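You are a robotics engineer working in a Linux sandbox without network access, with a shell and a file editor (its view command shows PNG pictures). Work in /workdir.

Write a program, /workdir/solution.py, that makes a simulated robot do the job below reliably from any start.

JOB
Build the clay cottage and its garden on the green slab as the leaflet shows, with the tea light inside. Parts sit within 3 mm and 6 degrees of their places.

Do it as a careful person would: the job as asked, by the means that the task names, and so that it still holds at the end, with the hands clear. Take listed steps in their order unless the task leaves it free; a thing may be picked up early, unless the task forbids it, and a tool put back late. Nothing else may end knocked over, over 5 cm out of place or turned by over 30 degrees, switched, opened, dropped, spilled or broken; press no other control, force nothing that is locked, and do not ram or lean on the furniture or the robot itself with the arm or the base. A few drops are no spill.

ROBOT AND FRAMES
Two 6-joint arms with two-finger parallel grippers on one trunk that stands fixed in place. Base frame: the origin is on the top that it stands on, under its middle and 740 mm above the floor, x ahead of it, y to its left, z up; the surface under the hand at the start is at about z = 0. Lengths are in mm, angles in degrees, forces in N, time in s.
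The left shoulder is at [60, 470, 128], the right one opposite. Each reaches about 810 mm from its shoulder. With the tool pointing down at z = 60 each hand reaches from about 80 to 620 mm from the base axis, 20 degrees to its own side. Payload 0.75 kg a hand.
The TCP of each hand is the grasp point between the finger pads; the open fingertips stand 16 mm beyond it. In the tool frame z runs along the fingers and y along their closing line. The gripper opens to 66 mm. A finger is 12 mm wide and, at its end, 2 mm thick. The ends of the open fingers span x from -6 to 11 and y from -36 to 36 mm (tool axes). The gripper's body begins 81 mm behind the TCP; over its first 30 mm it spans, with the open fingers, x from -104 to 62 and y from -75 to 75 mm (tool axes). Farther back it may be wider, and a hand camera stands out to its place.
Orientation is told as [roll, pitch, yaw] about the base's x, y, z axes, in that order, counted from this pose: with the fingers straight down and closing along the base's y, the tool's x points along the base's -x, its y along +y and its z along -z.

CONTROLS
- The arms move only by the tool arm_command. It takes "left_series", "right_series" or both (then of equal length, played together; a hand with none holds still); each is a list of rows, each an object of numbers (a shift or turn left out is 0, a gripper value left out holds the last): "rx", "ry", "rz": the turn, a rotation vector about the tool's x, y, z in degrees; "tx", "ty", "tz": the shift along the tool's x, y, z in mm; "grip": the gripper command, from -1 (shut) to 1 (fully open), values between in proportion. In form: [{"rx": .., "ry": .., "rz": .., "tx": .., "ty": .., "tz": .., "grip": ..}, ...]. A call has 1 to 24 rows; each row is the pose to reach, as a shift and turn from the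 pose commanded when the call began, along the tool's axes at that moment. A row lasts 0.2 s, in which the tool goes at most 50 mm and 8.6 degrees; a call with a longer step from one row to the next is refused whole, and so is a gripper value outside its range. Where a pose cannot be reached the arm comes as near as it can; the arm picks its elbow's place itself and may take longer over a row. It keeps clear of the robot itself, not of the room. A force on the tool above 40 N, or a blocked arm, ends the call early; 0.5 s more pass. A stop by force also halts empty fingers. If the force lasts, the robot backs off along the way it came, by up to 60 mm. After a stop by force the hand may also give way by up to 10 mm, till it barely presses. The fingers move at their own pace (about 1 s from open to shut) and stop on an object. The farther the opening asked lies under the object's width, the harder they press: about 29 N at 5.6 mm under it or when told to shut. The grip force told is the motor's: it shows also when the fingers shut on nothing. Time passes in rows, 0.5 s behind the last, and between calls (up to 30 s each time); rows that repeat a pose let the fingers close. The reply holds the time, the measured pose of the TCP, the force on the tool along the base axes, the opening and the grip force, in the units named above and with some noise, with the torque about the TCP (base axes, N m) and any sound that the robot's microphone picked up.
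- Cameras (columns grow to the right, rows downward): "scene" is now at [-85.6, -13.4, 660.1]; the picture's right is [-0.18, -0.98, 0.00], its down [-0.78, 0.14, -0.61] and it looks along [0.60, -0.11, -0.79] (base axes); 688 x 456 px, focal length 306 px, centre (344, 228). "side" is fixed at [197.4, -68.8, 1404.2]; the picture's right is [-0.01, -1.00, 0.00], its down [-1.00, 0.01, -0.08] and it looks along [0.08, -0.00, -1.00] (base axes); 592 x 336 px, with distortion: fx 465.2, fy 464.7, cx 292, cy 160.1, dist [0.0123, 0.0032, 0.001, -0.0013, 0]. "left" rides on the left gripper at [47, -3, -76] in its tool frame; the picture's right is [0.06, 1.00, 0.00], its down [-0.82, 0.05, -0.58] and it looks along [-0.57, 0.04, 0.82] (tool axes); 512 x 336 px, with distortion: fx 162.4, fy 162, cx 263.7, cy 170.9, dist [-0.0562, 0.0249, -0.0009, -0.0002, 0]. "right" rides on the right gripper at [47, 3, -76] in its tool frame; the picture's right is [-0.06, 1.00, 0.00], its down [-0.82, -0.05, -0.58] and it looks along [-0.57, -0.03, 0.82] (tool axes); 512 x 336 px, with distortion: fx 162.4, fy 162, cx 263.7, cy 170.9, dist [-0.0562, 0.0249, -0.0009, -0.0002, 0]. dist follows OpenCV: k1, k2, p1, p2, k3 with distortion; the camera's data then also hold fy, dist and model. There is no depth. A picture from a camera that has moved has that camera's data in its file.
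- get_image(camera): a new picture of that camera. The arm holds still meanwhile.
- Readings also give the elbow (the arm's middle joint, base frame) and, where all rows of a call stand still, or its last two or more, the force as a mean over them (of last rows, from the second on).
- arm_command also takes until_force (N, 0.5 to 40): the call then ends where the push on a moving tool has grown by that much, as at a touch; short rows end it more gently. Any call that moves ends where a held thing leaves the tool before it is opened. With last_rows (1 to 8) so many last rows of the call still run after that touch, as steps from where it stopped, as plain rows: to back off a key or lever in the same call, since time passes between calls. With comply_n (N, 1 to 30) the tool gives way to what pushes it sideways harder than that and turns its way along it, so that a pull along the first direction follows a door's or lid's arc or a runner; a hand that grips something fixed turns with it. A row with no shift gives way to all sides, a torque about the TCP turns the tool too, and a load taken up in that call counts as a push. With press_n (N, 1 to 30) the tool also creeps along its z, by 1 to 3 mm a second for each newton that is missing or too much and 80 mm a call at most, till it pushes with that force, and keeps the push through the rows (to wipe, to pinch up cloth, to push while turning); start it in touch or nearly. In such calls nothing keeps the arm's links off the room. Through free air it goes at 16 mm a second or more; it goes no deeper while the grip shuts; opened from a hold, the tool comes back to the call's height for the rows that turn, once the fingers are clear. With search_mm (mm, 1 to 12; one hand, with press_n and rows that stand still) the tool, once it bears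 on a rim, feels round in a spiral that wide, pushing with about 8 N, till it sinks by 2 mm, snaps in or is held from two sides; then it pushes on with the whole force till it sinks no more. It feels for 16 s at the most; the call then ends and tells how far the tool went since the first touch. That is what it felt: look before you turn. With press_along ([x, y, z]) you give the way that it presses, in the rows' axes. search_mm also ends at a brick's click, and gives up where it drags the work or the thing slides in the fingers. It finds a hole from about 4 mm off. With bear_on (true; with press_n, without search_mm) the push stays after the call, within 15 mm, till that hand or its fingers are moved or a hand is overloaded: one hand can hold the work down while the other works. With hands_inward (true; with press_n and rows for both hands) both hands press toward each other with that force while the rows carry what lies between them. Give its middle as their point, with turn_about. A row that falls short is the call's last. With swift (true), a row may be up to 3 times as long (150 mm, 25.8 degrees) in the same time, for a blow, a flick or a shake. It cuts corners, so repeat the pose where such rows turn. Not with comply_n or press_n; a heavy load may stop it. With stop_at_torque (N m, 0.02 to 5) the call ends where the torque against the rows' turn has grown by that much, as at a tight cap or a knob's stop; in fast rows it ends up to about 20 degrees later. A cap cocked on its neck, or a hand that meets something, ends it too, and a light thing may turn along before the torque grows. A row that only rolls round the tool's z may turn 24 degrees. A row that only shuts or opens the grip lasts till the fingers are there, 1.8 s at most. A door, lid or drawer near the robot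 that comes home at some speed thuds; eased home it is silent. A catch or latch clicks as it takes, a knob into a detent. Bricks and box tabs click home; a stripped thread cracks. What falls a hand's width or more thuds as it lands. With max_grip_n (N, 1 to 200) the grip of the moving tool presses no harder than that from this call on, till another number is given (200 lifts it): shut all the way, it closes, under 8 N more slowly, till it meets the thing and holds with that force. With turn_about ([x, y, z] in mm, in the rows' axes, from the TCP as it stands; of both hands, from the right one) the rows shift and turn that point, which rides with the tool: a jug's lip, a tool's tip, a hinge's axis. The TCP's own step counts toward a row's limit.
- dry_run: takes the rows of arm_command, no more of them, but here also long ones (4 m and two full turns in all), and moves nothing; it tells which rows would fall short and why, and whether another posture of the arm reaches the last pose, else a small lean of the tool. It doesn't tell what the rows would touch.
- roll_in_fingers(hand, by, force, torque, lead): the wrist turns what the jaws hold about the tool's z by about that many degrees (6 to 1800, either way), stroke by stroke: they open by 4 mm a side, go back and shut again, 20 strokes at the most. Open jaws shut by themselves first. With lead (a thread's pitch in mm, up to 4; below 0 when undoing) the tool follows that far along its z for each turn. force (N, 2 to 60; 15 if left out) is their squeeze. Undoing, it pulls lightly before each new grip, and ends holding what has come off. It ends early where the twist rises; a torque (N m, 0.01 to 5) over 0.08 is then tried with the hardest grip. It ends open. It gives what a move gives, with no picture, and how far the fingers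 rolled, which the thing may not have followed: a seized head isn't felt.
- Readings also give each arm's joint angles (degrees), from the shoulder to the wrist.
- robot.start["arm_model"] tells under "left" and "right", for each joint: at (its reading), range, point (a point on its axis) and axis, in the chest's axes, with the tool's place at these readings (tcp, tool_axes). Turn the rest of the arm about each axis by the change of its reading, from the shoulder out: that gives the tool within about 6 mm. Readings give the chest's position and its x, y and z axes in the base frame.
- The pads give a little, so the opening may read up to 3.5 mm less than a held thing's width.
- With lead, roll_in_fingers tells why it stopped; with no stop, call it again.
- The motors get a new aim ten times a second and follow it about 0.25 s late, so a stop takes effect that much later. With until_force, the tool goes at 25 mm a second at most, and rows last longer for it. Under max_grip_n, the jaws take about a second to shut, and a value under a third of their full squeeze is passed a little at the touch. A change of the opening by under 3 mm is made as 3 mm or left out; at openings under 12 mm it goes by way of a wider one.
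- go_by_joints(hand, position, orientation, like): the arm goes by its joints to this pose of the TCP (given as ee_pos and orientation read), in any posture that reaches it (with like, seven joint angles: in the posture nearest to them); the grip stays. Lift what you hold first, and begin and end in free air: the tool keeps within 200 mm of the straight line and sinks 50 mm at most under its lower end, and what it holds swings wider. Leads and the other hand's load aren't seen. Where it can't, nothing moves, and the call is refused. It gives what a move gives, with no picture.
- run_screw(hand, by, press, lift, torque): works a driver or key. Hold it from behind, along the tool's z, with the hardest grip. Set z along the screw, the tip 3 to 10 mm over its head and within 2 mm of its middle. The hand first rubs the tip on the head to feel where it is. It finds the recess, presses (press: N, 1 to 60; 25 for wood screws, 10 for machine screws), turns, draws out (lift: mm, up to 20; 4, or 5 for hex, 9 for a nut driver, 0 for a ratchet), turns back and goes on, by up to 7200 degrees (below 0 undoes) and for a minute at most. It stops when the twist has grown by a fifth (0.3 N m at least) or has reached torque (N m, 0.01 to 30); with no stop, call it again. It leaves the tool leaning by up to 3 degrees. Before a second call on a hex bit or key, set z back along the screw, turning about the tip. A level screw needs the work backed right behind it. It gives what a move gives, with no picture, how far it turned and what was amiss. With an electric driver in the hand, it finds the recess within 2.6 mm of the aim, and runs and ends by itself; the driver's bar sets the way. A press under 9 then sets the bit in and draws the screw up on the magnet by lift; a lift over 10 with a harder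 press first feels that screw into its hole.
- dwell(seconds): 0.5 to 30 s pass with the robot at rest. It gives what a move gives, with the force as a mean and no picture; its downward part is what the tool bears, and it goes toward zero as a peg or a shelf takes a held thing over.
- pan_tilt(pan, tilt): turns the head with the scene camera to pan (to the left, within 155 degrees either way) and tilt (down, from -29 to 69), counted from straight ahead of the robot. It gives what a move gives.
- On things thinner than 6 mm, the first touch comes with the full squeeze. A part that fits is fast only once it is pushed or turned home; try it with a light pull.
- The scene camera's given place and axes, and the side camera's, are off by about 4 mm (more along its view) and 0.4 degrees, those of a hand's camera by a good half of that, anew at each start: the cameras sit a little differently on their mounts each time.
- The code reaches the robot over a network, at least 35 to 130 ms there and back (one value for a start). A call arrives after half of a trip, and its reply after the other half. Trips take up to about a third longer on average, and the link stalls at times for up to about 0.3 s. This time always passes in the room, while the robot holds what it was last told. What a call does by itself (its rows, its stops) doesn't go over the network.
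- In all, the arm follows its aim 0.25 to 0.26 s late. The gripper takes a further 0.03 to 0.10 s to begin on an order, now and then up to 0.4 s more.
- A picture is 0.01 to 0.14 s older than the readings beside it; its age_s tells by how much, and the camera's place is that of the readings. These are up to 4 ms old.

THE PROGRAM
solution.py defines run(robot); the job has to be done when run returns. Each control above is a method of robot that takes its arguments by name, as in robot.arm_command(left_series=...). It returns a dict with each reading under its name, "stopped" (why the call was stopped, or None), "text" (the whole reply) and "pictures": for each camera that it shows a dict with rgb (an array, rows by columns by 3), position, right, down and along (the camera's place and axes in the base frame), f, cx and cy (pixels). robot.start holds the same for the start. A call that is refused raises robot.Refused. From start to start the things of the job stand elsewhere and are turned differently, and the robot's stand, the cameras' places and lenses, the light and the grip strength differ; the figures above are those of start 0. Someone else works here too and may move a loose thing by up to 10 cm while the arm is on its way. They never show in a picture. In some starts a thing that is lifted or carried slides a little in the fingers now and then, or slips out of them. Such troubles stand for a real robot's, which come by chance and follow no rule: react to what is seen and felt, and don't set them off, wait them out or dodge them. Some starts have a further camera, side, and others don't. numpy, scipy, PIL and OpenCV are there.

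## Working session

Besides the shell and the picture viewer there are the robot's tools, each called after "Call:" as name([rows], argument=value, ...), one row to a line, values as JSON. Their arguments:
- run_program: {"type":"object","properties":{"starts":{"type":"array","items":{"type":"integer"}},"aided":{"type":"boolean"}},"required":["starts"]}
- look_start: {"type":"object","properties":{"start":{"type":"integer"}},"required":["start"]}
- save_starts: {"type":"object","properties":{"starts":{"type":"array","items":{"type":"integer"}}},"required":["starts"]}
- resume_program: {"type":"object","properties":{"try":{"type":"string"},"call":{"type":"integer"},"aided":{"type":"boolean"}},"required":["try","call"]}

Start 0 reads:
t: 0.0
left_ee_pos: [330.8, 122.1, 257.4]
left_orientation: [0.7, 0.6, -0.3]
left_contact_force: [0.1, -0.4, -1.2]
left_ft_torque: [0.0, -0.02, 0.01]
left_gripper_width: 66.0
left_gripper_force: 0.1
left_joint angles: [52.1, 18.3, 0.0, 59.5, 0.0, 103.1, 51.7]
left_elbow: [152.9, 350.9, 394.0]
right_ee_pos: [321.9, -143.1, 224.8]
right_orientation: [-0.7, 0.6, 0.3]
right_contact_force: [-0.7, -0.2, -0.4]
right_ft_torque: [0.04, -0.01, -0.02]
right_gripper_width: 66.0
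right_gripper_force: 0.2
right_joint angles: [51.3, 12.4, 0.0, 74.5, 0.0, 94.1, 50.9]
right_elbow: [137.2, -374.1, 408.1]
chest position: [-0.1, 0.0, 128.1]
chest axes: [[1.0, 0.0, 0.0], [0.0, 1.0, 0.0], [0.0, 0.0, 1.0]]
head pan, tilt: [-10.2, 52.3]
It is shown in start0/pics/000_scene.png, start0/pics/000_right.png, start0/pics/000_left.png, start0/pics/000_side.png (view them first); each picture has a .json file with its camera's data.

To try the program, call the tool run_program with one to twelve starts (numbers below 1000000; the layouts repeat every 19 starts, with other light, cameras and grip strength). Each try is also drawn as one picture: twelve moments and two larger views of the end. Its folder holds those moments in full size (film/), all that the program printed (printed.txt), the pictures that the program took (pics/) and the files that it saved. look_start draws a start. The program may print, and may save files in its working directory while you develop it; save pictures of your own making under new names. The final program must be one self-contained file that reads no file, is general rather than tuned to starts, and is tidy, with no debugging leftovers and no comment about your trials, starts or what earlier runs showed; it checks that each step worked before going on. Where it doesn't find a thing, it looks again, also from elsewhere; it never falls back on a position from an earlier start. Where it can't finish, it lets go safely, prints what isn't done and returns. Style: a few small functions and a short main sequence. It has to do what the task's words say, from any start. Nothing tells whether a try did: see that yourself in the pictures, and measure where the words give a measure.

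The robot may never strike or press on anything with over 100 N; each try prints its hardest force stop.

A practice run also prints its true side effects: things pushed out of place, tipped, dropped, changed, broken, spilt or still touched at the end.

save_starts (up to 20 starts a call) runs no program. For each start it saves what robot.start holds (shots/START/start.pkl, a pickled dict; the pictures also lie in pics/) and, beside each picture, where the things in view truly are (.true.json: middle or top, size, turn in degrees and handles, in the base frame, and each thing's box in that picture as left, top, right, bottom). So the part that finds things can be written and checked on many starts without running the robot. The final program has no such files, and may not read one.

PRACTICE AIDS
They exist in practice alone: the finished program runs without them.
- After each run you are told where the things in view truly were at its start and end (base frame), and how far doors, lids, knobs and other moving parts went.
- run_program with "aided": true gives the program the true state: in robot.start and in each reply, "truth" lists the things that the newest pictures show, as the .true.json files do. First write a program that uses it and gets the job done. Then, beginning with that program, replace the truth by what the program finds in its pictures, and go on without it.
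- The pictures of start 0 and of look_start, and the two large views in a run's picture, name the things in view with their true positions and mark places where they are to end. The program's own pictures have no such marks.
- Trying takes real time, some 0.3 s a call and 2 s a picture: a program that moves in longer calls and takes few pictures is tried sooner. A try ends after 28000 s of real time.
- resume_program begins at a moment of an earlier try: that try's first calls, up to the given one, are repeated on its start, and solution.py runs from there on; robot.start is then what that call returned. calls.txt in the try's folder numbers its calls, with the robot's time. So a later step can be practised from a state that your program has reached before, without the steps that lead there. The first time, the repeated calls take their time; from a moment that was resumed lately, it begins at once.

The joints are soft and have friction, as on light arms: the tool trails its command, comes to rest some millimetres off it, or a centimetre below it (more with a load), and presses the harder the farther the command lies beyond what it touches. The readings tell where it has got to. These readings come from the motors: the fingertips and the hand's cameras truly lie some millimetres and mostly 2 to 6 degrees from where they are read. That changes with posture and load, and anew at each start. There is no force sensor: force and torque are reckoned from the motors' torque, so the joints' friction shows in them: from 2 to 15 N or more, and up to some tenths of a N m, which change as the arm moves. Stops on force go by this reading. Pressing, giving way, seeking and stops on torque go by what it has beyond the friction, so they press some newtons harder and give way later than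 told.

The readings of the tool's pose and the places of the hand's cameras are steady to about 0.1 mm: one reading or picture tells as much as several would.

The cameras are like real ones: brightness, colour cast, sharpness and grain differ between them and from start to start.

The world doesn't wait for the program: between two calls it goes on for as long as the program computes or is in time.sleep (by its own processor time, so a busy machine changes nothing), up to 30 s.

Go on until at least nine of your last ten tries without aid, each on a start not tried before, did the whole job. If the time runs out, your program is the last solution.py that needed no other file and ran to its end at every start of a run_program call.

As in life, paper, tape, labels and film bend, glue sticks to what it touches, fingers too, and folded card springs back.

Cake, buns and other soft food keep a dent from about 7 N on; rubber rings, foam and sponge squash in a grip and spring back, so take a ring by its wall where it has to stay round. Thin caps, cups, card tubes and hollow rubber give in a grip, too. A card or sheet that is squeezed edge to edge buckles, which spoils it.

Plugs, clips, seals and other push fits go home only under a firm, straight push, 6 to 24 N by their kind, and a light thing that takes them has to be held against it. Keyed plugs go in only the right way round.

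```bash
cd /workdir; ls -laR . | head -50; cat start0/pics/*.json | head -150; nproc; free -g
```

```text
.:
total 16
drwxr-xr-x  4 agent agent 4096 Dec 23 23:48 .
drwxr-xr-x 22 root  root  4096 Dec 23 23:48 ..
drwxr-xr-x  2 agent agent 4096 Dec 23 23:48 pics
drwxr-xr-x  3 agent agent 4096 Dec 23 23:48 start0

./pics:
total 8
drwxr-xr-x 2 agent agent 4096 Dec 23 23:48 .
drwxr-xr-x 4 agent agent 4096 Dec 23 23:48 ..

./start0:
total 12
drwxr-xr-x 3 agent agent 4096 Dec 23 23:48 .
drwxr-xr-x 4 agent agent 4096 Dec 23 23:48 ..
drwxr-xr-x 2 agent agent 4096 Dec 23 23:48 pics

./start0/pics:
total 1312
drwxr-xr-x 2 agent agent   4096 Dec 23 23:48 .
drwxr-xr-x 3 agent agent   4096 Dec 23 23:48 ..
-rw-r--r-- 1 agent agent    275 Jan  1  1970 000_left.json
-rw-r--r-- 1 agent agent 274917 Jan  1  1970 000_left.png
-rw-r--r-- 1 agent agent    277 Jan  1  1970 000_right.json
-rw-r--r-- 1 agent agent 239172 Jan  1  1970 000_right.png
-rw-r--r-- 1 agent agent    192 Jan  1  1970 000_scene.json
-rw-r--r-- 1 agent agent 485568 Jan  1  1970 000_scene.png
-rw-r--r-- 1 agent agent    272 Jan  1  1970 000_side.json
-rw-r--r-- 1 agent agent 307424 Jan  1  1970 000_side.png
{"position": [284.2, 118.4, 333.9], "right": [-0.0554, 0.9984, 0.0146], "down": [0.8226, 0.0373, 0.5673], "along": [0.5658, 0.0434, -0.8234], "f": 162.4, "cx": 263.7, "cy": 170.9, "fy": 162.0, "dist": [-0.0562, 0.0249, -0.0009, -0.0002, 0], "model": "radial", "age_s": 0.085}{"position": [275.0, -140.3, 300.8], "right": [0.0533, 0.9986, -0.0115], "down": [0.8228, -0.0374, 0.567], "along": [0.5657, -0.0397, -0.8236], "f": 162.4, "cx": 263.7, "cy": 170.9, "fy": 162.0, "dist": [-0.0562, 0.0249, -0.0009, -0.0002, 0], "model": "radial", "age_s": 0.083}{"position": [-85.6, -13.4, 660.1], "right": [-0.177, -0.9842, 0.0], "down":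 [-0.7785, 0.14, -0.6119], "along": [0.6022, -0.1083, -0.791], "f": 305.8, "cx": 344.0, "cy": 228.0, "age_s": 0.095}{"position": [197.4, -68.8, 1404.2], "right": [-0.0127, -0.9999, 0.0], "down": [-0.9969, 0.0126, -0.0776], "along": [0.0776, -0.001, -0.997], "f": 465.2, "cx": 292.0, "cy": 160.1, "fy": 464.7, "dist": [0.0123, 0.0032, 0.001, -0.0013, 0], "model": "radial", "age_s": 0.081}2
               total        used        free      shared  buff/cache   available
Mem:               3           0           3           0           0           3
Swap:              0           0           0
```

View /workdir/start0/pics/000_scene.png

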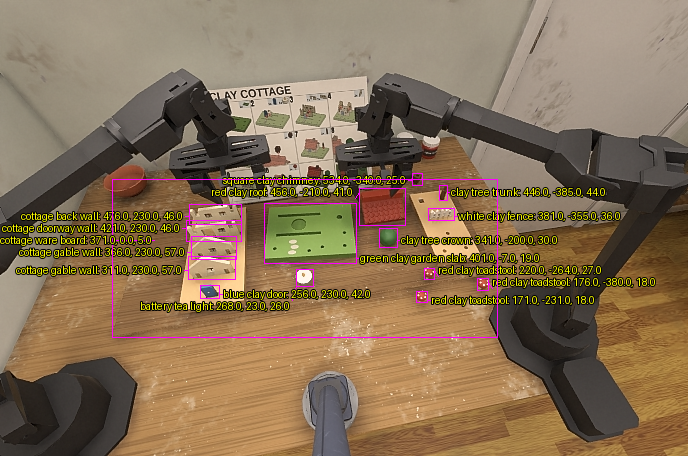

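View /workdir/start0/pics/000_right.png

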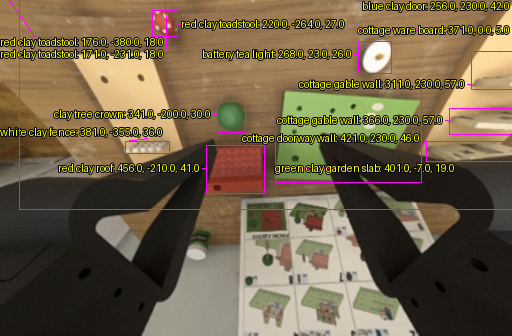

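View /workdir/start0/pics/000_left.png

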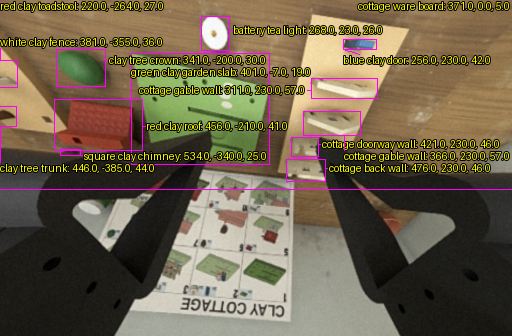

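View /workdir/start0/pics/000_side.png

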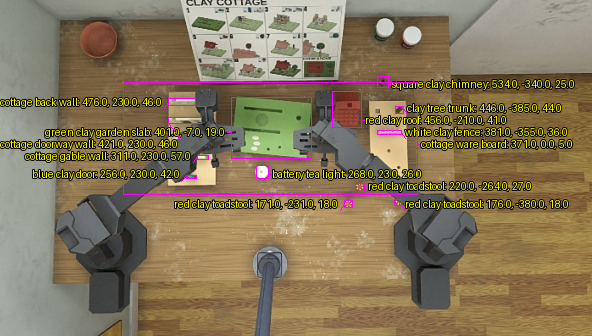

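Call:
save_starts(starts=[0,1,2,3,4,5,6,7,8,9,10,11,12,13,14,15,16,17,18,19])

```text
shots/0: start.pkl, pics/000_scene.true.json, pics/000_right.true.json, pics/000_left.true.json, pics/000_side.true.json
shots/1: start.pkl, pics/000_scene.true.json, pics/000_right.true.json, pics/000_left.true.json, pics/000_side.true.json
shots/2: start.pkl, pics/000_scene.true.json, pics/000_right.true.json, pics/000_left.true.json, pics/000_side.true.json
shots/3: start.pkl, pics/000_scene.true.json, pics/000_right.true.json, pics/000_left.true.json, pics/000_side.true.json
shots/4: start.pkl, pics/000_scene.true.json, pics/000_right.true.json, pics/000_left.true.json, pics/000_side.true.json
shots/5: start.pkl, pics/000_scene.true.json, pics/000_right.true.json, pics/000_left.true.json, pics/000_side.true.json
shots/6: start.pkl, pics/000_scene.true.json, pics/000_right.true.json, pics/000_left.true.json, pics/000_side.true.json
shots/7: start.pkl, pics/000_scene.true.json, pics/000_right.true.json, pics/000_left.true.json, pics/000_side.true.json
shots/8: start.pkl, pics/000_scene.true.json, pics/000_right.true.json, pics/000_left.true.json, pics/000_side.true.json
shots/9: start.pkl, pics/000_scene.true.json, pics/000_right.true.json, pics/000_left.true.json, pics/000_side.true.json
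shots/10: start.pkl, pics/000_scene.true.json, pics/000_right.true.json, pics/000_left.true.json, pics/000_side.true.json
shots/11: start.pkl, pics/000_scene.true.json, pics/000_right.true.json, pics/000_left.true.json, pics/000_side.true.json
shots/12: start.pkl, pics/000_scene.true.json, pics/000_right.true.json, pics/000_left.true.json, pics/000_side.true.json
shots/13: start.pkl, pics/000_scene.true.json, pics/000_right.true.json, pics/000_left.true.json, pics/000_side.true.json
shots/14: start.pkl, pics/000_scene.true.json, pics/000_right.true.json, pics/000_left.true.json, pics/000_side.true.json
shots/15: start.pkl, pics/000_scene.true.json, pics/000_right.true.json, pics/000_left.true.json, pics/000_side.true.json
shots/16: start.pkl, pics/000_scene.true.json, pics/000_right.true.json, pics/000_left.true.json, pics/000_side.true.json
shots/17: start.pkl, pics/000_scene.true.json, pics/000_right.true.json, pics/000_left.true.json, pics/000_side.true.json
shots/18: start.pkl, pics/000_scene.true.json, pics/000_right.true.json, pics/000_left.true.json, pics/000_side.true.json
shots/19: start.pkl, pics/000_scene.true.json, pics/000_right.true.json, pics/000_left.true.json, pics/000_side.true.json
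```

```bash
cd /workdir; ls -R shots/0; python3 -c "
import json
d=json.load(open('shots/0/pics/000_scene.true.json'))
print(type(d))
for x in (d if isinstance(d,list) else d.items()): print(x)
"; python3 -c "
import pickle
d=pickle.load(open('shots/0/start.pkl','rb'))
for k,v in d.items():
    if k=='pictures':
        for c,p in v.items(): print(c,{a:(b if a!='rgb' else b.shape) for a,b in p.items()})
    else: print(k,v)
"; python3 -V; pip list 2>/dev/null; which gcc g++ cc clang
```

```text
shots/0:
pics
start.pkl

shots/0/pics:
000_left.json
000_left.png
000_left.true.json
000_right.json
000_right.png
000_right.true.json
000_scene.json
000_scene.png
000_scene.true.json
000_side.json
000_side.png
000_side.true.json
<class 'dict'>
('time_s', 0.0)
('things', [{'name': 'green clay garden slab', 'centre': [401.0, -7.0, 19.0], 'size': [225.0, 165.0, 20.0], 'yaw': -96.0, 'tilt': 0, 'foot_top_z': [9.0, 29.0], 'box': [264, 203, 356, 263]}, {'name': 'battery tea light', 'centre': [268.0, 23.0, 26.0], 'size': [38.0, 38.0, 34.0], 'yaw': -106.0, 'tilt': 0, 'foot_top_z': [9.0, 43.0], 'box': [296, 269, 313, 286]}, {'name': 'cottage back wall', 'centre': [476.0, 230.0, 46.0], 'size': [114.0, 8.0, 62.0], 'yaw': -90.0, 'tilt': 0, 'foot_top_z': [15.0, 77.0], 'box': [189, 204, 241, 224]}, {'name': 'cottage doorway wall', 'centre': [421.0, 230.0, 46.0], 'size': [114.0, 8.0, 62.0], 'yaw': -90.0, 'tilt': 0, 'foot_top_z': [15.0, 77.0], 'box': [186, 220, 241, 241]}, {'name': 'blue clay door', 'centre': [256.0, 230.0, 42.0], 'size': [24.0, 8.0, 54.0], 'yaw': -90.0, 'tilt': 0, 'foot_top_z': [15.0, 70.0], 'box': [200, 285, 219, 298]}, {'name': 'cottage gable wall', 'centre': [366.0, 230.0, 57.0], 'size': [92.0, 8.0, 85.0], 'yaw': -90.0, 'tilt': 0, 'foot_top_z': [15.0, 100.0], 'box': [191, 236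, 236, 259]}, {'name': 'cottage gable wall', 'centre': [311.0, 230.0, 57.0], 'size': [92.0, 8.0, 85.0], 'yaw': -90.0, 'tilt': 0, 'foot_top_z': [15.0, 100.0], 'box': [188, 256, 235, 279]}, {'name': 'red clay roof', 'centre': [456.0, -210.0, 41.0], 'size': [113.0, 108.0, 64.0], 'yaw': -90.0, 'tilt': 0, 'foot_top_z': [9.0, 73.0], 'box': [359, 188, 405, 225]}, {'name': 'square clay chimney', 'centre': [534.0, -340.0, 25.0], 'size': [20.0, 20.0, 32.0], 'yaw': 136.0, 'tilt': 0, 'foot_top_z': [9.0, 41.0], 'box': [412, 173, 422, 185]}, {'name': 'clay tree trunk', 'centre': [446.0, -385.0, 44.0], 'size': [14.0, 14.0, 62.0], 'yaw': -90.0, 'tilt': 0, 'foot_top_z': [13.0, 75.0], 'box': [439, 185, 447, 200]}, {'name': 'clay tree crown', 'centre': [341.0, -200.0, 30.0], 'size': [46.0, 46.0, 42.0], 'yaw': -90.0, 'tilt': 0, 'foot_top_z': [9.0, 51.0], 'box': [379, 228, 397, 247]}, {'name': 'white clay fence', 'centre': [381.0, -355.0, 36.0], 'size': [64.0, 8.0, 42.0], 'yaw': -90.0, 'tilt': 0, 'foot_top_z': [15.0, 57.0], 'box': [428, 208, 454, 220]}, {'name': 'red clay toadstool', 'centre': [220.0, -264.0, 27.0], 'size': [23.0, 23.0, 37.0], 'yaw': 65.0, 'tilt': 0, 'foot_top_z': [9.0, 46.0], 'box': [424, 268, 434, 279]}, {'name': 'red clay toadstool', 'centre': [176.0, -380.0, 18.0], 'size': [23.0, 23.0, 37.0], 'yaw': 153.0, 'tilt': 0, 'foot_top_z': [0.0, 37.0], 'box': [477, 278, 488, 290]}, {'name': 'red clay toadstool', 'centre': [171.0, -231.0, 18.0], 'size': [23.0, 23.0, 37.0], 'yaw': -147.0, 'tilt': 0, 'foot_top_z': [0.0, 37.0], 'box': [416, 291, 427, 302]}, {'name': 'cottage ware board', 'centre': [371.0, 0.0, 5.0], 'size': [880.0, 330.0, 9.0], 'yaw': -90.0, 'tilt': 0, 'foot_top_z': [0.0, 9.0], 'box': [112, 179, 497, 337]}])
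stopped None
text t: 0.0
left_ee_pos: [330.8, 122.1, 257.4]
left_orientation: [0.7, 0.6, -0.3]
left_contact_force: [0.1, -0.4, -1.2]
left_ft_torque: [0.0, -0.02, 0.01]
left_gripper_width: 66.0
left_gripper_force: 0.1
left_joint angles: [52.1, 18.3, 0.0, 59.5, 0.0, 103.1, 51.7]
left_elbow: [152.9, 350.9, 394.0]
right_ee_pos: [321.9, -143.1, 224.8]
right_orientation: [-0.7, 0.6, 0.3]
right_contact_force: [-0.7, -0.2, -0.4]
right_ft_torque: [0.04, -0.01, -0.02]
right_gripper_width: 66.0
right_gripper_force: 0.2
right_joint angles: [51.3, 12.4, 0.0, 74.5, 0.0, 94.1, 50.9]
right_elbow: [137.2, -374.1, 408.1]
chest position: [-0.1, 0.0, 128.1]
chest axes: [[1.0, 0.0, 0.0], [0.0, 1.0, 0.0], [0.0, 0.0, 1.0]]
head pan, tilt: [-10.2, 52.3]
t 0.0
left_ee_pos [330.8, 122.1, 257.4]
left_orientation [0.7, 0.6, -0.3]
left_contact_force [0.1, -0.4, -1.2]
left_ft_torque [0.0, -0.02, 0.01]
left_gripper_width 66.0
left_gripper_force 0.1
left_joint angles [52.1, 18.3, 0.0, 59.5, 0.0, 103.1, 51.7]
left_elbow [152.9, 350.9, 394.0]
right_ee_pos [321.9, -143.1, 224.8]
right_orientation [-0.7, 0.6, 0.3]
right_contact_force [-0.7, -0.2, -0.4]
right_ft_torque [0.04, -0.01, -0.02]
right_gripper_width 66.0
right_gripper_force 0.2
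right_joint angles [51.3, 12.4, 0.0, 74.5, 0.0, 94.1, 50.9]
right_elbow [137.2, -374.1, 408.1]
chest position [-0.1, 0.0, 128.1]
chest axes [[1.0, 0.0, 0.0], [0.0, 1.0, 0.0], [0.0, 0.0, 1.0]]
head pan, tilt [-10.2, 52.3]
scene {'position': array([-85.6, -13.4, 660.1]), 'right': array([-0.177 , -0.9842,  0.    ]), 'down': array([-0.7785,  0.14  , -0.6119]), 'along': array([ 0.6022, -0.1083, -0.791 ]), 'f': 305.8, 'cx': 344.0, 'cy': 228.0, 'age_s': 0.095, 'rgb': (456, 688, 3)}
right {'position': array([ 275. , -140.3,  300.8]), 'right': array([ 0.0533,  0.9986, -0.0115]), 'down': array([ 0.8228, -0.0374,  0.567 ]), 'along': array([ 0.5657, -0.0397, -0.8236]), 'f': 162.4, 'cx': 263.7, 'cy': 170.9, 'fy': 162.0, 'dist': array([-0.0562,  0.0249, -0.0009, -0.0002,  0.    ]), 'model': 'radial', 'age_s': 0.083, 'rgb': (336, 512, 3)}
left {'position': array([284.2, 118.4, 333.9]), 'right': array([-0.0554,  0.9984,  0.0146]), 'down': array([0.8226, 0.0373, 0.5673]), 'along': array([ 0.5658,  0.0434, -0.8234]), 'f': 162.4, 'cx': 263.7, 'cy': 170.9, 'fy': 162.0, 'dist': array([-0.0562,  0.0249, -0.0009, -0.0002,  0.    ]), 'model': 'radial', 'age_s': 0.085, 'rgb': (336, 512, 3)}
side {'position': array([ 197.4,  -68.8, 1404.2]), 'right': array([-0.0127, -0.9999,  0.    ]), 'down': array([-0.9969,  0.0126, -0.0776]), 'along': array([ 0.0776, -0.001 , -0.997 ]), 'f': 465.2, 'cx': 292.0, 'cy': 160.1, 'fy': 464.7, 'dist': array([ 0.0123,  0.0032,  0.001 , -0.0013,  0.    ]), 'model': 'radial', 'age_s': 0.081, 'rgb': (336, 592, 3)}
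arm_model {'left': {'at': [52.06, 18.33, 0.0, 59.54, 0.03, 103.1, 51.75], 'range': [[-175.0, 175.0], [-104.0, 70.0], [0.0, 0.0], [2.0, 178.0], [-175.0, 175.0], [-105.0, 126.0], [-175.0, 175.0]], 'point': [[60.0, 470.0, -48.0], [60.0, 470.0, 0.0], [60.0, 470.0, 0.0], [152.8, 351.0, 266.1], [273.0, 196.8, 308.1], [333.1, 119.7, 329.1], [332.0, 121.0, 224.4]], 'axis': [[0.0, 0.0, -1.0], [0.7887, 0.6148, 0.0], [0.0, 0.0, 0.0], [0.7887, 0.6148, 0.0], [-0.6011, 0.7711, -0.2102], [0.7887, 0.6147, -0.0006], [0.0108, -0.0129, 0.9999]], 'slides': [False, False, False, False, False, False, False], 'tcp': [331.0, 122.3, 129.4], 'tool_axes': [[-0.9999, 0.0047, 0.0101], [0.0048, 0.9999, 0.0129], [-0.01, 0.0129, -0.9999]]}, 'right': {'at': [51.29, 12.42, 0.0, 74.47, 0.05, 94.07, 50.91], 'range': [[-175.0, 175.0], [-104.0, 70.0], [0.0, 0.0], [2.0, 178.0], [-175.0, 175.0], [-105.0, 126.0], [-175.0, 175.0]], 'point': [[60.0, -470.0, -48.0], [60.0, -470.0, 0.0], [60.0, -470.0, 0.0], [136.7, -374.3, 280.2], [261.6, -218.4, 291.0], [324.1, -140.5, 296.5], [322.9, -141.8, 191.7]], 'axis': [[0.0, 0.0, 1.0], [-0.7803, 0.6254, 0.0], [0.0, 0.0, 0.0], [-0.7803, 0.6254, 0.0], [0.6245, 0.7792, 0.0542], [-0.7803, 0.6253, 0.0008], [-0.0112, -0.0126, -0.9999]], 'slides': [False, False, False, False, False, False, False], 'tcp': [321.9, -143.0, 96.7], 'tool_axes': [[-0.9999, -0.0057, 0.0105], [-0.0059, 0.9999, -0.0125], [-0.0104, -0.0126, -0.9999]]}}
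Python 3.13.15which: no gcc in (/usr/local/sbin:/usr/local/bin:/usr/sbin:/usr/bin:/sbin:/bin)
which: no g++ in (/usr/local/sbin:/usr/local/bin:/usr/sbin:/usr/bin:/sbin:/bin)
which: no cc in (/usr/local/sbin:/usr/local/bin:/usr/sbin:/usr/bin:/sbin:/bin)
which: no clang in (/usr/local/sbin:/usr/local/bin:/usr/sbin:/usr/bin:/sbin:/bin)
```

```bash
cd /workdir; python3 -c "
import json
for s in range(20):
    d=json.load(open(f'shots/{s}/pics/000_scene.true.json'))
    print('start',s, [k for k in d])
    for x in d['things']: print('   ',x['name'],x['centre'],x['size'],x['yaw'],x['tilt'],x['foot_top_z'],[k for k in x if k not in ('name','centre','size','yaw','tilt','foot_top_z','box')])
" | head -180; python3 -c "
import numpy, scipy, cv2, PIL; print(numpy.__version__, scipy.__version__, cv2.__version__, PIL.__version__)
import pkgutil; print([m.name for m in pkgutil.iter_modules() if 'site' in str(m.module_finder)])"
```

```text
start 0 ['time_s', 'things']
    green clay garden slab [401.0, -7.0, 19.0] [225.0, 165.0, 20.0] -96.0 0 [9.0, 29.0] []
    battery tea light [268.0, 23.0, 26.0] [38.0, 38.0, 34.0] -106.0 0 [9.0, 43.0] []
    cottage back wall [476.0, 230.0, 46.0] [114.0, 8.0, 62.0] -90.0 0 [15.0, 77.0] []
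    cottage doorway wall [421.0, 230.0, 46.0] [114.0, 8.0, 62.0] -90.0 0 [15.0, 77.0] []
    blue clay door [256.0, 230.0, 42.0] [24.0, 8.0, 54.0] -90.0 0 [15.0, 70.0] []
    cottage gable wall [366.0, 230.0, 57.0] [92.0, 8.0, 85.0] -90.0 0 [15.0, 100.0] []
    cottage gable wall [311.0, 230.0, 57.0] [92.0, 8.0, 85.0] -90.0 0 [15.0, 100.0] []
    red clay roof [456.0, -210.0, 41.0] [113.0, 108.0, 64.0] -90.0 0 [9.0, 73.0] []
    square clay chimney [534.0, -340.0, 25.0] [20.0, 20.0, 32.0] 136.0 0 [9.0, 41.0] []
    clay tree trunk [446.0, -385.0, 44.0] [14.0, 14.0, 62.0] -90.0 0 [13.0, 75.0] []
    clay tree crown [341.0, -200.0, 30.0] [46.0, 46.0, 42.0] -90.0 0 [9.0, 51.0] []
    white clay fence [381.0, -355.0, 36.0] [64.0, 8.0, 42.0] -90.0 0 [15.0, 57.0] []
    red clay toadstool [220.0, -264.0, 27.0] [23.0, 23.0, 37.0] 65.0 0 [9.0, 46.0] []
    red clay toadstool [176.0, -380.0, 18.0] [23.0, 23.0, 37.0] 153.0 0 [0.0, 37.0] []
    red clay toadstool [171.0, -231.0, 18.0] [23.0, 23.0, 37.0] -147.0 0 [0.0, 37.0] []
    cottage ware board [371.0, 0.0, 5.0] [880.0, 330.0, 9.0] -90.0 0 [0.0, 9.0] []
start 1 ['time_s', 'things']
    green clay garden slab [361.0, 0.0, 19.0] [225.0, 165.0, 20.0] -90.0 0 [9.0, 29.0] []
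    battery tea light [111.0, -113.0, 17.0] [38.0, 38.0, 34.0] 173.0 0 [0.0, 34.0] []
    cottage back wall [476.0, 230.0, 46.0] [114.0, 8.0, 62.0] -90.0 0 [15.0, 77.0] []
    cottage doorway wall [421.0, 230.0, 46.0] [114.0, 8.0, 62.0] -90.0 0 [15.0, 77.0] []
    blue clay door [256.0, 230.0, 42.0] [24.0, 8.0, 54.0] -90.0 0 [15.0, 70.0] []
    cottage gable wall [366.0, 230.0, 57.0] [92.0, 8.0, 85.0] -90.0 0 [15.0, 100.0] []
    cottage gable wall [311.0, 230.0, 57.0] [92.0, 8.0, 85.0] -90.0 0 [15.0, 100.0] []
    red clay roof [456.0, -210.0, 41.0] [113.0, 108.0, 64.0] -90.0 0 [9.0, 73.0] []
    square clay chimney [498.0, -341.0, 25.0] [20.0, 20.0, 32.0] 131.0 0 [9.0, 41.0] []
    clay tree trunk [446.0, -385.0, 44.0] [14.0, 14.0, 62.0] -90.0 0 [13.0, 75.0] []
    clay tree crown [341.0, -200.0, 30.0] [46.0, 46.0, 42.0] -90.0 0 [9.0, 51.0] []
    white clay fence [381.0, -355.0, 36.0] [64.0, 8.0, 42.0] -90.0 0 [15.0, 57.0] []
    red clay toadstool [231.0, -189.0, 27.0] [23.0, 23.0, 37.0] 133.0 0 [9.0, 46.0] []
    red clay toadstool [183.0, -382.0, 18.0] [23.0, 23.0, 37.0] 33.0 0 [0.0, 37.0] []
    red clay toadstool [194.0, -287.0, 18.0] [23.0, 23.0, 37.0] 105.0 0 [0.0, 37.0] []
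    cottage ware board [371.0, 0.0, 5.0] [880.0, 330.0, 9.0] -90.0 0 [0.0, 9.0] []
start 2 ['time_s', 'things']
    green clay garden slab [361.0, 0.0, 19.0] [225.0, 165.0, 20.0] -90.0 0 [9.0, 29.0] []
    battery tea light [195.0, -28.0, 23.0] [38.0, 38.0, 34.0] 31.0 24 [-3.0, 49.0] []
    cottage back wall [476.0, 230.0, 46.0] [114.0, 8.0, 62.0] -90.0 0 [15.0, 77.0] []
    cottage doorway wall [421.0, 230.0, 46.0] [114.0, 8.0, 62.0] -90.0 0 [15.0, 77.0] []
    blue clay door [256.0, 230.0, 42.0] [24.0, 8.0, 54.0] -90.0 0 [15.0, 70.0] []
    cottage gable wall [366.0, 230.0, 57.0] [92.0, 8.0, 85.0] -90.0 0 [15.0, 100.0] []
    cottage gable wall [311.0, 230.0, 57.0] [92.0, 8.0, 85.0] -90.0 0 [15.0, 100.0] []
    red clay roof [456.0, -210.0, 41.0] [113.0, 108.0, 64.0] -90.0 0 [9.0, 73.0] []
    square clay chimney [512.0, -384.0, 25.0] [20.0, 20.0, 32.0] 18.0 0 [9.0, 41.0] []
    clay tree trunk [446.0, -385.0, 44.0] [14.0, 14.0, 62.0] -90.0 0 [13.0, 75.0] []
    clay tree crown [341.0, -200.0, 30.0] [46.0, 46.0, 42.0] -90.0 0 [9.0, 51.0] []
    white clay fence [381.0, -355.0, 36.0] [64.0, 8.0, 42.0] -90.0 0 [15.0, 57.0] []
    red clay toadstool [249.0, -127.0, 27.0] [23.0, 23.0, 37.0] -9.0 0 [9.0, 46.0] []
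    red clay toadstool [188.0, -256.0, 18.0] [23.0, 23.0, 37.0] -130.0 0 [0.0, 37.0] []
    red clay toadstool [228.0, -206.0, 26.0] [23.0, 23.0, 37.0] 136.0 135 [1.0, 50.0] []
    slab rack [371.0, 230.0, 18.0] [140.0, 280.0, 18.0] -90.0 0 [9.0, 27.0] []
start 3 ['time_s', 'things']
    green clay garden slab [366.0, 16.0, 19.0] [225.0, 165.0, 20.0] -14.0 0 [9.0, 29.0] []
    battery tea light [154.0, 42.0, 17.0] [38.0, 38.0, 34.0] 178.0 0 [0.0, 34.0] []
    cottage back wall [476.0, 230.0, 46.0] [114.0, 8.0, 62.0] -90.0 0 [15.0, 77.0] []
    cottage doorway wall [421.0, 230.0, 46.0] [114.0, 8.0, 62.0] -90.0 0 [15.0, 77.0] []
    blue clay door [256.0, 230.0, 42.0] [24.0, 8.0, 54.0] -90.0 0 [15.0, 70.0] []
    cottage gable wall [366.0, 230.0, 57.0] [92.0, 8.0, 85.0] -90.0 0 [15.0, 100.0] []
    cottage gable wall [311.0, 230.0, 57.0] [92.0, 8.0, 85.0] -90.0 0 [15.0, 100.0] []
    red clay roof [467.0, -182.0, 41.0] [113.0, 108.0, 64.0] -84.0 0 [9.0, 73.0] []
    square clay chimney [531.0, -301.0, 25.0] [20.0, 20.0, 32.0] -117.0 0 [9.0, 41.0] []
    clay tree trunk [446.0, -385.0, 44.0] [14.0, 14.0, 62.0] -90.0 0 [13.0, 75.0] []
    clay tree crown [341.0, -200.0, 30.0] [46.0, 46.0, 42.0] -90.0 0 [9.0, 51.0] []
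    white clay fence [381.0, -355.0, 36.0] [64.0, 8.0, 42.0] -90.0 0 [15.0, 57.0] []
    red clay toadstool [136.0, -80.0, 9.0] [23.0, 23.0, 37.0] -115.0 71 [-12.0, 30.0] []
    red clay toadstool [179.0, -358.0, 18.0] [23.0, 23.0, 37.0] -17.0 0 [0.0, 37.0] []
    red clay toadstool [169.0, -193.0, 18.0] [23.0, 23.0, 37.0] -21.0 0 [0.0, 37.0] []
    slab rack [371.0, 230.0, 18.0] [140.0, 280.0, 18.0] -90.0 0 [9.0, 27.0] []
start 4 ['time_s', 'things']
    green clay garden slab [385.0, 11.0, 19.0] [225.0, 165.0, 20.0] 100.0 0 [9.0, 29.0] []
    battery tea light [116.0, -192.0, 17.0] [38.0, 38.0, 34.0] -58.0 0 [0.0, 34.0] []
    cottage back wall [476.0, 230.0, 46.0] [114.0, 8.0, 62.0] -90.0 0 [15.0, 77.0] []
    cottage doorway wall [421.0, 230.0, 46.0] [114.0, 8.0, 62.0] -90.0 0 [15.0, 77.0] []
    blue clay door [256.0, 230.0, 42.0] [24.0, 8.0, 54.0] -90.0 0 [15.0, 70.0] []
    cottage gable wall [366.0, 230.0, 57.0] [92.0, 8.0, 85.0] -90.0 0 [15.0, 100.0] []
    cottage gable wall [311.0, 230.0, 57.0] [92.0, 8.0, 85.0] -90.0 0 [15.0, 100.0] []
    red clay roof [456.0, -210.0, 41.0] [113.0, 108.0, 64.0] -90.0 0 [9.0, 73.0] []
    square clay chimney [555.0, -301.0, 16.0] [20.0, 20.0, 32.0] 64.0 0 [0.0, 32.0] []
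    clay tree trunk [446.0, -385.0, 44.0] [14.0, 14.0, 62.0] -90.0 0 [13.0, 75.0] []
    clay tree crown [341.0, -200.0, 30.0] [46.0, 46.0, 42.0] -90.0 0 [9.0, 51.0] []
    white clay fence [381.0, -355.0, 36.0] [64.0, 8.0, 42.0] -90.0 0 [15.0, 57.0] []
    red clay toadstool [171.0, -326.0, 18.0] [23.0, 23.0, 37.0] 80.0 0 [0.0, 37.0] []
    red clay toadstool [195.0, -441.0, 18.0] [23.0, 23.0, 37.0] -145.0 0 [0.0, 37.0] []
    red clay toadstool [199.0, -392.0, 18.0] [23.0, 23.0, 37.0] -147.0 0 [0.0, 37.0] []
    cottage ware board [371.0, 0.0, 5.0] [880.0, 330.0, 9.0] -90.0 0 [0.0, 9.0] []
start 5 ['time_s', 'things']
    green clay garden slab [311.0, -50.0, 19.0] [225.0, 165.0, 20.0] -90.0 0 [9.0, 29.0] []
    battery tea light [70.0, -131.0, 17.0] [38.0, 38.0, 34.0] 130.0 0 [0.0, 34.0] []
    cottage back wall [426.0, 180.0, 46.0] [114.0, 8.0, 62.0] -90.0 0 [15.0, 77.0] []
    cottage doorway wall [371.0, 180.0, 46.0] [114.0, 8.0, 62.0] -90.0 0 [15.0, 77.0] []
    blue clay door [206.0, 180.0, 42.0] [24.0, 8.0, 54.0] -90.0 0 [15.0, 70.0] []
    cottage gable wall [316.0, 180.0, 57.0] [92.0, 8.0, 85.0] -90.0 0 [15.0, 100.0] []
    cottage gable wall [261.0, 180.0, 57.0] [92.0, 8.0, 85.0] -90.0 0 [15.0, 100.0] []
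    red clay roof [406.0, -260.0, 41.0] [113.0, 108.0, 64.0] -90.0 0 [9.0, 73.0] []
    square clay chimney [471.0, -388.0, 25.0] [20.0, 20.0, 32.0] 56.0 0 [9.0, 41.0] []
    clay tree trunk [396.0, -435.0, 44.0] [14.0, 14.0, 62.0] -90.0 0 [13.0, 75.0] []
    clay tree crown [291.0, -250.0, 30.0] [46.0, 46.0, 42.0] -90.0 0 [9.0, 51.0] []
    white clay fence [331.0, -405.0, 36.0] [64.0, 8.0, 42.0] -90.0 0 [15.0, 57.0] []
    red clay toadstool [148.0, -244.0, 18.0] [23.0, 23.0, 37.0] -2.0 0 [0.0, 37.0] []
    red clay toadstool [215.0, -212.0, 27.0] [23.0, 23.0, 37.0] 65.0 0 [9.0, 46.0] []
    red clay toadstool [147.0, -342.0, 18.0] [23.0, 23.0, 37.0] -105.0 0 [0.0, 37.0] []
    cottage ware board [321.0, -50.0, 5.0] [880.0, 330.0, 9.0] -90.0 0 [0.0, 9.0] []
start 6 ['time_s', 'things']
    green clay garden slab [380.0, 26.0, 19.0] [225.0, 165.0, 20.0] 94.0 0 [9.0, 29.0] []
    battery tea light [309.0, -139.0, 26.0] [38.0, 38.0, 34.0] 74.0 0 [9.0, 43.0] []
    cottage back wall [476.0, 230.0, 46.0] [114.0, 8.0, 62.0] -90.0 0 [15.0, 77.0] []
    cottage doorway wall [421.0, 230.0, 46.0] [114.0, 8.0, 62.0] -90.0 0 [15.0, 77.0] []
    blue clay door [256.0, 230.0, 42.0] [24.0, 8.0, 54.0] -90.0 0 [15.0, 70.0] []
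    cottage gable wall [366.0, 230.0, 57.0] [92.0, 8.0, 85.0] -90.0 0 [15.0, 100.0] []
    cottage gable wall [311.0, 230.0, 57.0] [92.0, 8.0, 85.0] -90.0 0 [15.0, 100.0] []
    red clay roof [456.0, -210.0, 41.0] [113.0, 108.0, 64.0] -90.0 0 [9.0, 73.0] []
    square clay chimney [429.0, -452.0, 16.0] [20.0, 20.0, 32.0] 76.0 0 [0.0, 32.0] []
    clay tree trunk [446.0, -385.0, 44.0] [14.0, 14.0, 62.0] -90.0 0 [13.0, 75.0] []
    clay tree crown [341.0, -200.0, 30.0] [46.0, 46.0, 42.0] -90.0 0 [9.0, 51.0] []
    white clay fence [381.0, -355.0, 36.0] [64.0, 8.0, 42.0] -90.0 0 [15.0, 57.0] []
    red clay toadstool [177.0, -119.0, 18.0] [23.0, 23.0, 37.0] 1.0 0 [0.0, 37.0] []
    red clay toadstool [192.0, -400.0, 18.0] [23.0, 23.0, 37.0] 78.0 0 [0.0, 37.0] []
    red clay toadstool [174.0, -178.0, 18.0] [23.0, 23.0, 37.0] -164.0 0 [0.0, 37.0] []
    slab rack [371.0, 230.0, 18.0] [140.0, 280.0, 18.0] -90.0 0 [9.0, 27.0] []
start 7 ['time_s', 'things']
    green clay garden slab [409.0, 14.0, 19.0] [225.0, 165.0, 20.0] -101.0 0 [9.0, 29.0] []
    battery tea light [230.0, 9.0, 26.0] [38.0, 38.0, 34.0] 70.0 0 [9.0, 43.0] []
    cottage back wall [476.0, 230.0, 46.0] [114.0, 8.0, 62.0] -90.0 0 [15.0, 77.0] []
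    cottage doorway wall [421.0, 230.0, 46.0] [114.0, 8.0, 62.0] -90.0 0 [15.0, 77.0] []
    blue clay door [256.0, 230.0, 42.0] [24.0, 8.0, 54.0] -90.0 0 [15.0, 70.0] []
    cottage gable wall [366.0, 230.0, 57.0] [92.0, 8.0, 85.0] -90.0 0 [15.0, 100.0] []
    cottage gable wall [311.0, 230.0, 57.0] [92.0, 8.0, 85.0] -90.0 0 [15.0, 100.0] []
    red clay roof [456.0, -210.0, 41.0] [113.0, 108.0, 64.0] -90.0 0 [9.0, 73.0] []
    square clay chimney [530.0, -367.0, 25.0] [20.0, 20.0, 32.0] 5.0 0 [9.0, 41.0] []
    clay tree trunk [446.0, -385.0, 44.0] [14.0, 14.0, 62.0] -90.0 0 [13.0, 75.0] []
    clay tree crown [341.0, -200.0, 30.0] [46.0, 46.0, 42.0] -90.0 0 [9.0, 51.0] []
    white clay fence [381.0, -355.0, 36.0] [64.0, 8.0, 42.0] -90.0 0 [15.0, 57.0] []
    red clay toadstool [186.0, -163.0, 18.0] [23.0, 23.0, 37.0] -47.0 0 [0.0, 37.0] []
    red clay toadstool [164.0, -317.0, 18.0] [23.0, 23.0, 37.0] 109.0 0 [0.0, 37.0] []
    red clay toadstool [326.0, -355.0, 33.0] [23.0, 23.0, 37.0] -90.0 0 [15.0, 52.0] []
    cottage ware board [371.0, 0.0, 5.0] [880.0, 330.0, 9.0] -90.0 0 [0.0, 9.0] []
start 8 ['time_s', 'things']
    green clay garden slab [418.0, -24.0, 19.0] [225.0, 165.0, 20.0] 90.0 0 [9.0, 29.0] []
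    battery tea light [268.0, 108.0, 26.0] [38.0, 38.0, 34.0] -78.0 0 [9.0, 43.0] []
    cottage back wall [476.0, 230.0, 46.0] [114.0, 8.0, 62.0] -90.0 0 [15.0, 77.0] []
    cottage doorway wall [421.0, 230.0, 46.0] [114.0, 8.0, 62.0] -90.0 0 [15.0, 77.0] []
    blue clay door [256.0, 230.0, 42.0] [24.0, 8.0, 54.0] -90.0 0 [15.0, 70.0] []
    cottage gable wall [366.0, 230.0, 57.0] [92.0, 8.0, 85.0] -90.0 0 [15.0, 100.0] []
    cottage gable wall [311.0, 230.0, 57.0] [92.0, 8.0, 85.0] -90.0 0 [15.0, 100.0] []
    red clay roof [456.0, -210.0, 41.0] [113.0, 108.0, 64.0] -90.0 0 [9.0, 73.0] []
    square clay chimney [510.0, -297.0, 25.0] [20.0, 20.0, 32.0] -58.0 0 [9.0, 41.0] []
    clay tree trunk [446.0, -385.0, 44.0] [14.0, 14.0, 62.0] -90.0 0 [13.0, 75.0] []
    clay tree crown [341.0, -200.0, 30.0] [46.0, 46.0, 42.0] -90.0 0 [9.0, 51.0] []
    white clay fence [381.0, -355.0, 36.0] [64.0, 8.0, 42.0] -90.0 0 [15.0, 57.0] []
    red clay toadstool [186.0, -142.0, 18.0] [23.0, 23.0, 37.0] -93.0 0 [0.0, 37.0] []
    red clay toadstool [263.0, -229.0, 27.0] [23.0, 23.0, 37.0] -71.0 0 [9.0, 46.0] []
    red clay toadstool [186.0, -206.0, 18.0] [23.0, 23.0, 37.0] -66.0 0 [0.0, 37.0] []
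    slab rack [371.0, 230.0, 18.0] [140.0, 280.0, 18.0] -90.0 0 [9.0, 27.0] []
start 9 ['time_s', 'things']
    green clay garden slab [357.0, -35.0, 19.0] [225.0, 165.0, 20.0] 107.0 0 [9.0, 29.0] []
    battery tea light [108.0, -10.0, 17.0] [38.0, 38.0, 34.0] 177.0 0 [0.0, 34.0] []
    cottage back wall [426.0, 180.0, 46.0] [114.0, 8.0, 62.0] -90.0 0 [15.0, 77.0] []
    cottage doorway wall [371.0, 180.0, 46.0] [114.0, 8.0, 62.0] -90.0 0 [15.0, 77.0] []
    blue clay door [206.0, 180.0, 42.0] [24.0, 8.0, 54.0] -90.0 0 [15.0, 70.0] []
    cottage gable wall [316.0, 180.0, 57.0] [92.0, 8.0, 85.0] -90.0 0 [15.0, 100.0] []
    cottage gable wall [261.0, 180.0, 57.0] [92.0, 8.0, 85.0] -90.0 0 [15.0, 100.0] []
    red clay roof [406.0, -260.0, 41.0] [113.0, 108.0, 64.0] -90.0 0 [9.0, 73.0] []
    square clay chimney [518.0, -322.0, 16.0] [20.0, 20.0, 32.0] -130.0 0 [0.0, 32.0] []
    clay tree trunk [396.0, -435.0, 44.0] [14.0, 14.0, 62.0] -90.0 0 [13.0, 75.0] []
    clay tree crown [291.0, -250.0, 30.0] [46.0, 46.0, 42.0] -90.0 0 [9.0, 51.0] []
    white clay fence [331.0, -405.0, 36.0] [64.0, 8.0, 42.0] -90.0 0 [15.0, 57.0] []
    red clay toadstool [151.0, -181.0, 18.0] [23.0, 23.0, 37.0] 105.0 0 [0.0, 37.0] []
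    red clay toadstool [115.0, -362.0, 18.0] [23.0, 23.0, 37.0] -84.0 0 [0.0, 37.0] []
    red clay toadstool [132.0, -228.0, 13.0] [23.0, 23.0, 37.0] -80.0 96 [-5.0, 30.0] []
    garden pieces block [311.0, -405.0, 18.0] [110.0, 230.0, 18.0] -90.0 0 [9.0, 27.0] []
start 10 ['time_s', 'things']
    green clay garden slab [354.0, 18.0, 19.0] [225.0, 165.0, 20.0] -77.0 0 [9.0, 29.0] []
    battery tea light [208.0, -103.0, 26.0] [38.0, 38.0, 34.0] 163.0 0 [9.0, 43.0] []
    cottage back wall [476.0, 230.0, 46.0] [114.0, 8.0, 62.0] -90.0 0 [15.0, 77.0] []
    cottage doorway wall [421.0, 230.0, 46.0] [114.0, 8.0, 62.0] -90.0 0 [15.0, 77.0] []
    blue clay door [256.0, 230.0, 42.0] [24.0, 8.0, 54.0] -90.0 0 [15.0, 70.0] []
    cottage gable wall [366.0, 230.0, 57.0] [92.0, 8.0, 85.0] -90.0 0 [15.0, 100.0] []
    cottage gable wall [311.0, 230.0, 57.0] [92.0, 8.0, 85.0] -90.0 0 [15.0, 100.0] []
    red clay roof [456.0, -210.0, 41.0] [113.0, 108.0, 64.0] -90.0 0 [9.0, 73.0] []
    square clay chimney [511.0, -394.0, 25.0] [20.0, 20.0, 32.0] 139.0 0 [9.0, 41.0] []
2.3.5 1.16.1 4.12.0 12.3.0
['OpenGL', 'PIL', 'absl', 'etils', 'fsspec', 'glfw', 'importlib_resources', 'mujoco', 'numpy', 'scipy', 'typing_extensions', 'zipp']Traceback (most recent call last):
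  File "<string>", line 6, in <module>
    for x in d['things']: print('   ',x['name'],x['centre'],x['size'],x['yaw'],x['tilt'],x['foot_top_z'],[k for k in x if k not in ('name','centre','size','yaw','tilt','foot_top_z','box')])
                          ~~~~~^^^^^^^^^^^^^^^^^^^^^^^^^^^^^^^^^^^^^^^^^^^^^^^^^^^^^^^^^^^^^^^^^^^^^^^^^^^^^^^^^^^^^^^^^^^^^^^^^^^^^^^^^^^^^^^^^^^^^^^^^^^^^^^^^^^^^^^^^^^^^^^^^^^^^^^^^^^^^^
BrokenPipeError: [Errno 32] Broken pipe
```

```bash
cd /workdir; mkdir -p v; python3 -c "
import cv2,numpy as np,pickle
ims=[]
for s in range(20):
    d=pickle.load(open(f'shots/{s}/start.pkl','rb'))
    print(s,d['left_ee_pos'],d['right_ee_pos'],d['head pan, tilt'],d['chest position'],[(c,p['rgb'].shape[:2],p['f']) for c,p in d['pictures'].items()], d['pictures']['scene']['position'], d['arm_model']['left']['point'][1])
    im=d['pictures']['scene']['rgb'][...,::-1]
    ims.append(cv2.resize(im,(688,456)))
for k in range(0,20,6):
    x=ims[k:k+6]
    while len(x)<6: x.append(x[0]*0)
    cv2.imwrite(f'v/sc{k}.png',np.vstack([np.hstack(x[:3]),np.hstack(x[3:])]))
"
```

```text
0 [330.8, 122.1, 257.4] [321.9, -143.1, 224.8] [-10.2, 52.3] [-0.1, 0.0, 128.1] [('scene', (456, 688), 305.8), ('right', (336, 512), 162.4), ('left', (336, 512), 162.4), ('side', (336, 592), 465.2)] [-85.6 -13.4 660.1] [60.0, 470.0, 0.0]
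1 [337.7, 100.4, 223.1] [313.3, -162.6, 224.2] [-20.8, 63.9] [0.0, -0.0, 128.1] [('scene', (456, 688), 267.9), ('right', (336, 512), 162.4), ('left', (336, 512), 162.4), ('side', (336, 592), 362.2)] [-101.5  -22.3  646. ] [60.0, 470.0, 0.0]
2 [318.6, 152.2, 223.8] [311.1, -165.9, 224.1] [-11.4, 56.6] [0.1, -0.0, 128.0] [('scene', (456, 688), 318.8), ('right', (336, 512), 162.4), ('left', (336, 512), 162.4), ('side', (336, 592), 465.2)] [-90.3 -14.1 654.6] [60.0, 470.0, 0.0]
3 [321.2, 145.4, 224.3] [334.7, -111.0, 224.4] [-13.9, 51.9] [-0.0, 0.1, 127.9] [('scene', (456, 688), 258.0), ('right', (336, 512), 162.4), ('left', (336, 512), 162.4), ('side', (336, 592), 465.2)] [-86.2 -18.3 660.7] [60.0, 470.0, 0.0]
4 [280.4, 65.4, 270.9] [290.6, -201.2, 314.7] [-15.2, 55.6] [-0.1, -0.1, 127.9] [('scene', (456, 688), 323.5), ('right', (336, 512), 162.4), ('left', (336, 512), 162.4), ('side', (336, 592), 313.0)] [-90.3 -18.9 655.9] [60.0, 470.0, 0.0]
5 [350.1, 43.2, 221.8] [354.4, -266.5, 224.6] [-1.7, 67.7] [-0.1, -0.2, 128.0] [('scene', (456, 688), 297.1), ('right', (336, 512), 162.4), ('left', (336, 512), 162.4), ('side', (336, 592), 324.7)] [-102.3   -1.7  642.1] [60.0, 470.0, 0.0]
6 [335.1, 109.7, 224.4] [328.7, -127.3, 224.3] [-12.2, 51.1] [0.1, 0.0, 127.9] [('scene', (456, 688), 326.2), ('right', (336, 512), 162.4), ('left', (336, 512), 162.4), ('side', (336, 592), 345.7)] [-84.9 -16.3 661.7] [60.0, 470.0, 0.0]
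7 [271.7, 96.9, 279.9] [332.9, -116.6, 224.0] [0.5, 51.8] [-0.1, -0.1, 128.0] [('scene', (456, 688), 316.9), ('right', (336, 512), 162.4), ('left', (336, 512), 162.4), ('side', (336, 592), 423.8)] [-8.390e+01  6.000e-01  6.608e+02] [60.0, 470.0, 0.0]
8 [323.1, 141.6, 251.7] [315.8, -157.5, 224.8] [3.9, 53.1] [-0.0, -0.0, 127.9] [('scene', (456, 688), 308.5), ('right', (336, 512), 162.4), ('left', (336, 512), 162.4), ('side', (336, 592), 422.2)] [-85.4   5.1 659. ] [60.0, 470.0, 0.0]
9 [282.7, 59.7, 269.8] [396.8, -471.2, 264.4] [-14.0, 54.9] [0.1, 0.1, 127.9] [('scene', (456, 688), 300.4), ('right', (336, 512), 162.4), ('left', (336, 512), 162.4), ('side', (336, 592), 409.0)] [-89.2 -17.7 656.7] [60.0, 470.0, 0.0]
10 [322.5, 143.2, 257.5] [328.2, -129.6, 224.7] [-0.9, 49.3] [-0.1, -0.1, 128.0] [('scene', (456, 688), 307.9), ('right', (336, 512), 162.4), ('left', (336, 512), 162.4), ('side', (336, 592), 447.4)] [-81.5  -1.3 664.2] [60.0, 470.0, 0.0]
11 [318.0, 152.8, 223.9] [326.7, -132.4, 222.8] [-15.8, 47.4] [-0.1, 0.0, 127.9] [('scene', (456, 688), 292.8), ('right', (336, 512), 162.4), ('left', (336, 512), 162.4), ('side', (336, 592), 465.2)] [-82.9 -21.8 666.8] [60.0, 470.0, 0.0]
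12 [341.5, 83.0, 223.7] [363.4, -204.5, 225.4] [-13.7, 56.3] [-0.0, -0.1, 128.1] [('scene', (456, 688), 349.2), ('right', (336, 512), 162.4), ('left', (336, 512), 162.4), ('side', (336, 592), 465.2)] [-90.5 -16.9 655. ] [60.0, 470.0, 0.0]
13 [324.8, 136.8, 224.5] [321.8, -144.0, 224.5] [8.0, 65.8] [0.1, 0.0, 127.9] [('scene', (456, 688), 288.6), ('right', (336, 512), 162.4), ('left', (336, 512), 162.4), ('side', (336, 592), 465.2)] [-100.4    8.4  644. ] [60.0, 470.0, 0.0]
14 [351.1, 33.2, 223.3] [321.5, -266.7, 301.1] [-7.5, 57.2] [0.0, -0.1, 127.9] [('scene', (456, 688), 256.4), ('right', (336, 512), 162.4), ('left', (336, 512), 162.4), ('side', (336, 592), 465.2)] [-90.2  -9.3 653.9] [60.0, 470.0, 0.0]
15 [336.2, 105.9, 224.6] [320.1, -148.4, 224.7] [0.0, 63.1] [0.0, 0.1, 127.8] [('scene', (456, 688), 347.2), ('right', (336, 512), 162.4), ('left', (336, 512), 162.4), ('side', (336, 592), 406.3)] [-96.4  -0.  647. ] [60.0, 470.0, 0.0]
16 [338.2, 100.3, 222.8] [309.3, -170.6, 277.0] [1.7, 57.1] [-0.0, -0.1, 128.0] [('scene', (456, 688), 300.8), ('right', (336, 512), 162.4), ('left', (336, 512), 162.4), ('side', (336, 592), 465.2)] [-89.6   2.  653.9] [60.0, 470.0, 0.0]
17 [321.1, 144.6, 224.4] [337.7, -100.3, 223.6] [-7.9, 50.5] [-0.2, 0.1, 128.0] [('scene', (456, 688), 350.3), ('right', (336, 512), 162.4), ('left', (336, 512), 162.4), ('side', (336, 592), 395.7)] [-83.4 -10.6 662.5] [60.0, 470.0, 0.0]
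18 [340.4, 90.8, 224.0] [336.1, -247.7, 225.6] [1.6, 66.9] [-0.1, -0.0, 128.0] [('scene', (456, 688), 267.5), ('right', (336, 512), 162.4), ('left', (336, 512), 162.4), ('side', (336, 592), 444.3)] [-101.2    1.6  642.9] [60.0, 470.0, 0.0]
19 [344.9, 73.1, 223.4] [302.3, -182.5, 250.2] [-0.4, 58.9] [-0.1, 0.0, 127.9] [('scene', (456, 688), 328.2), ('right', (336, 512), 162.4), ('left', (336, 512), 162.4), ('side', (336, 592), 465.2)] [-9.140e+01 -5.000e-01  6.518e+02] [60.0, 470.0, 0.0]
```

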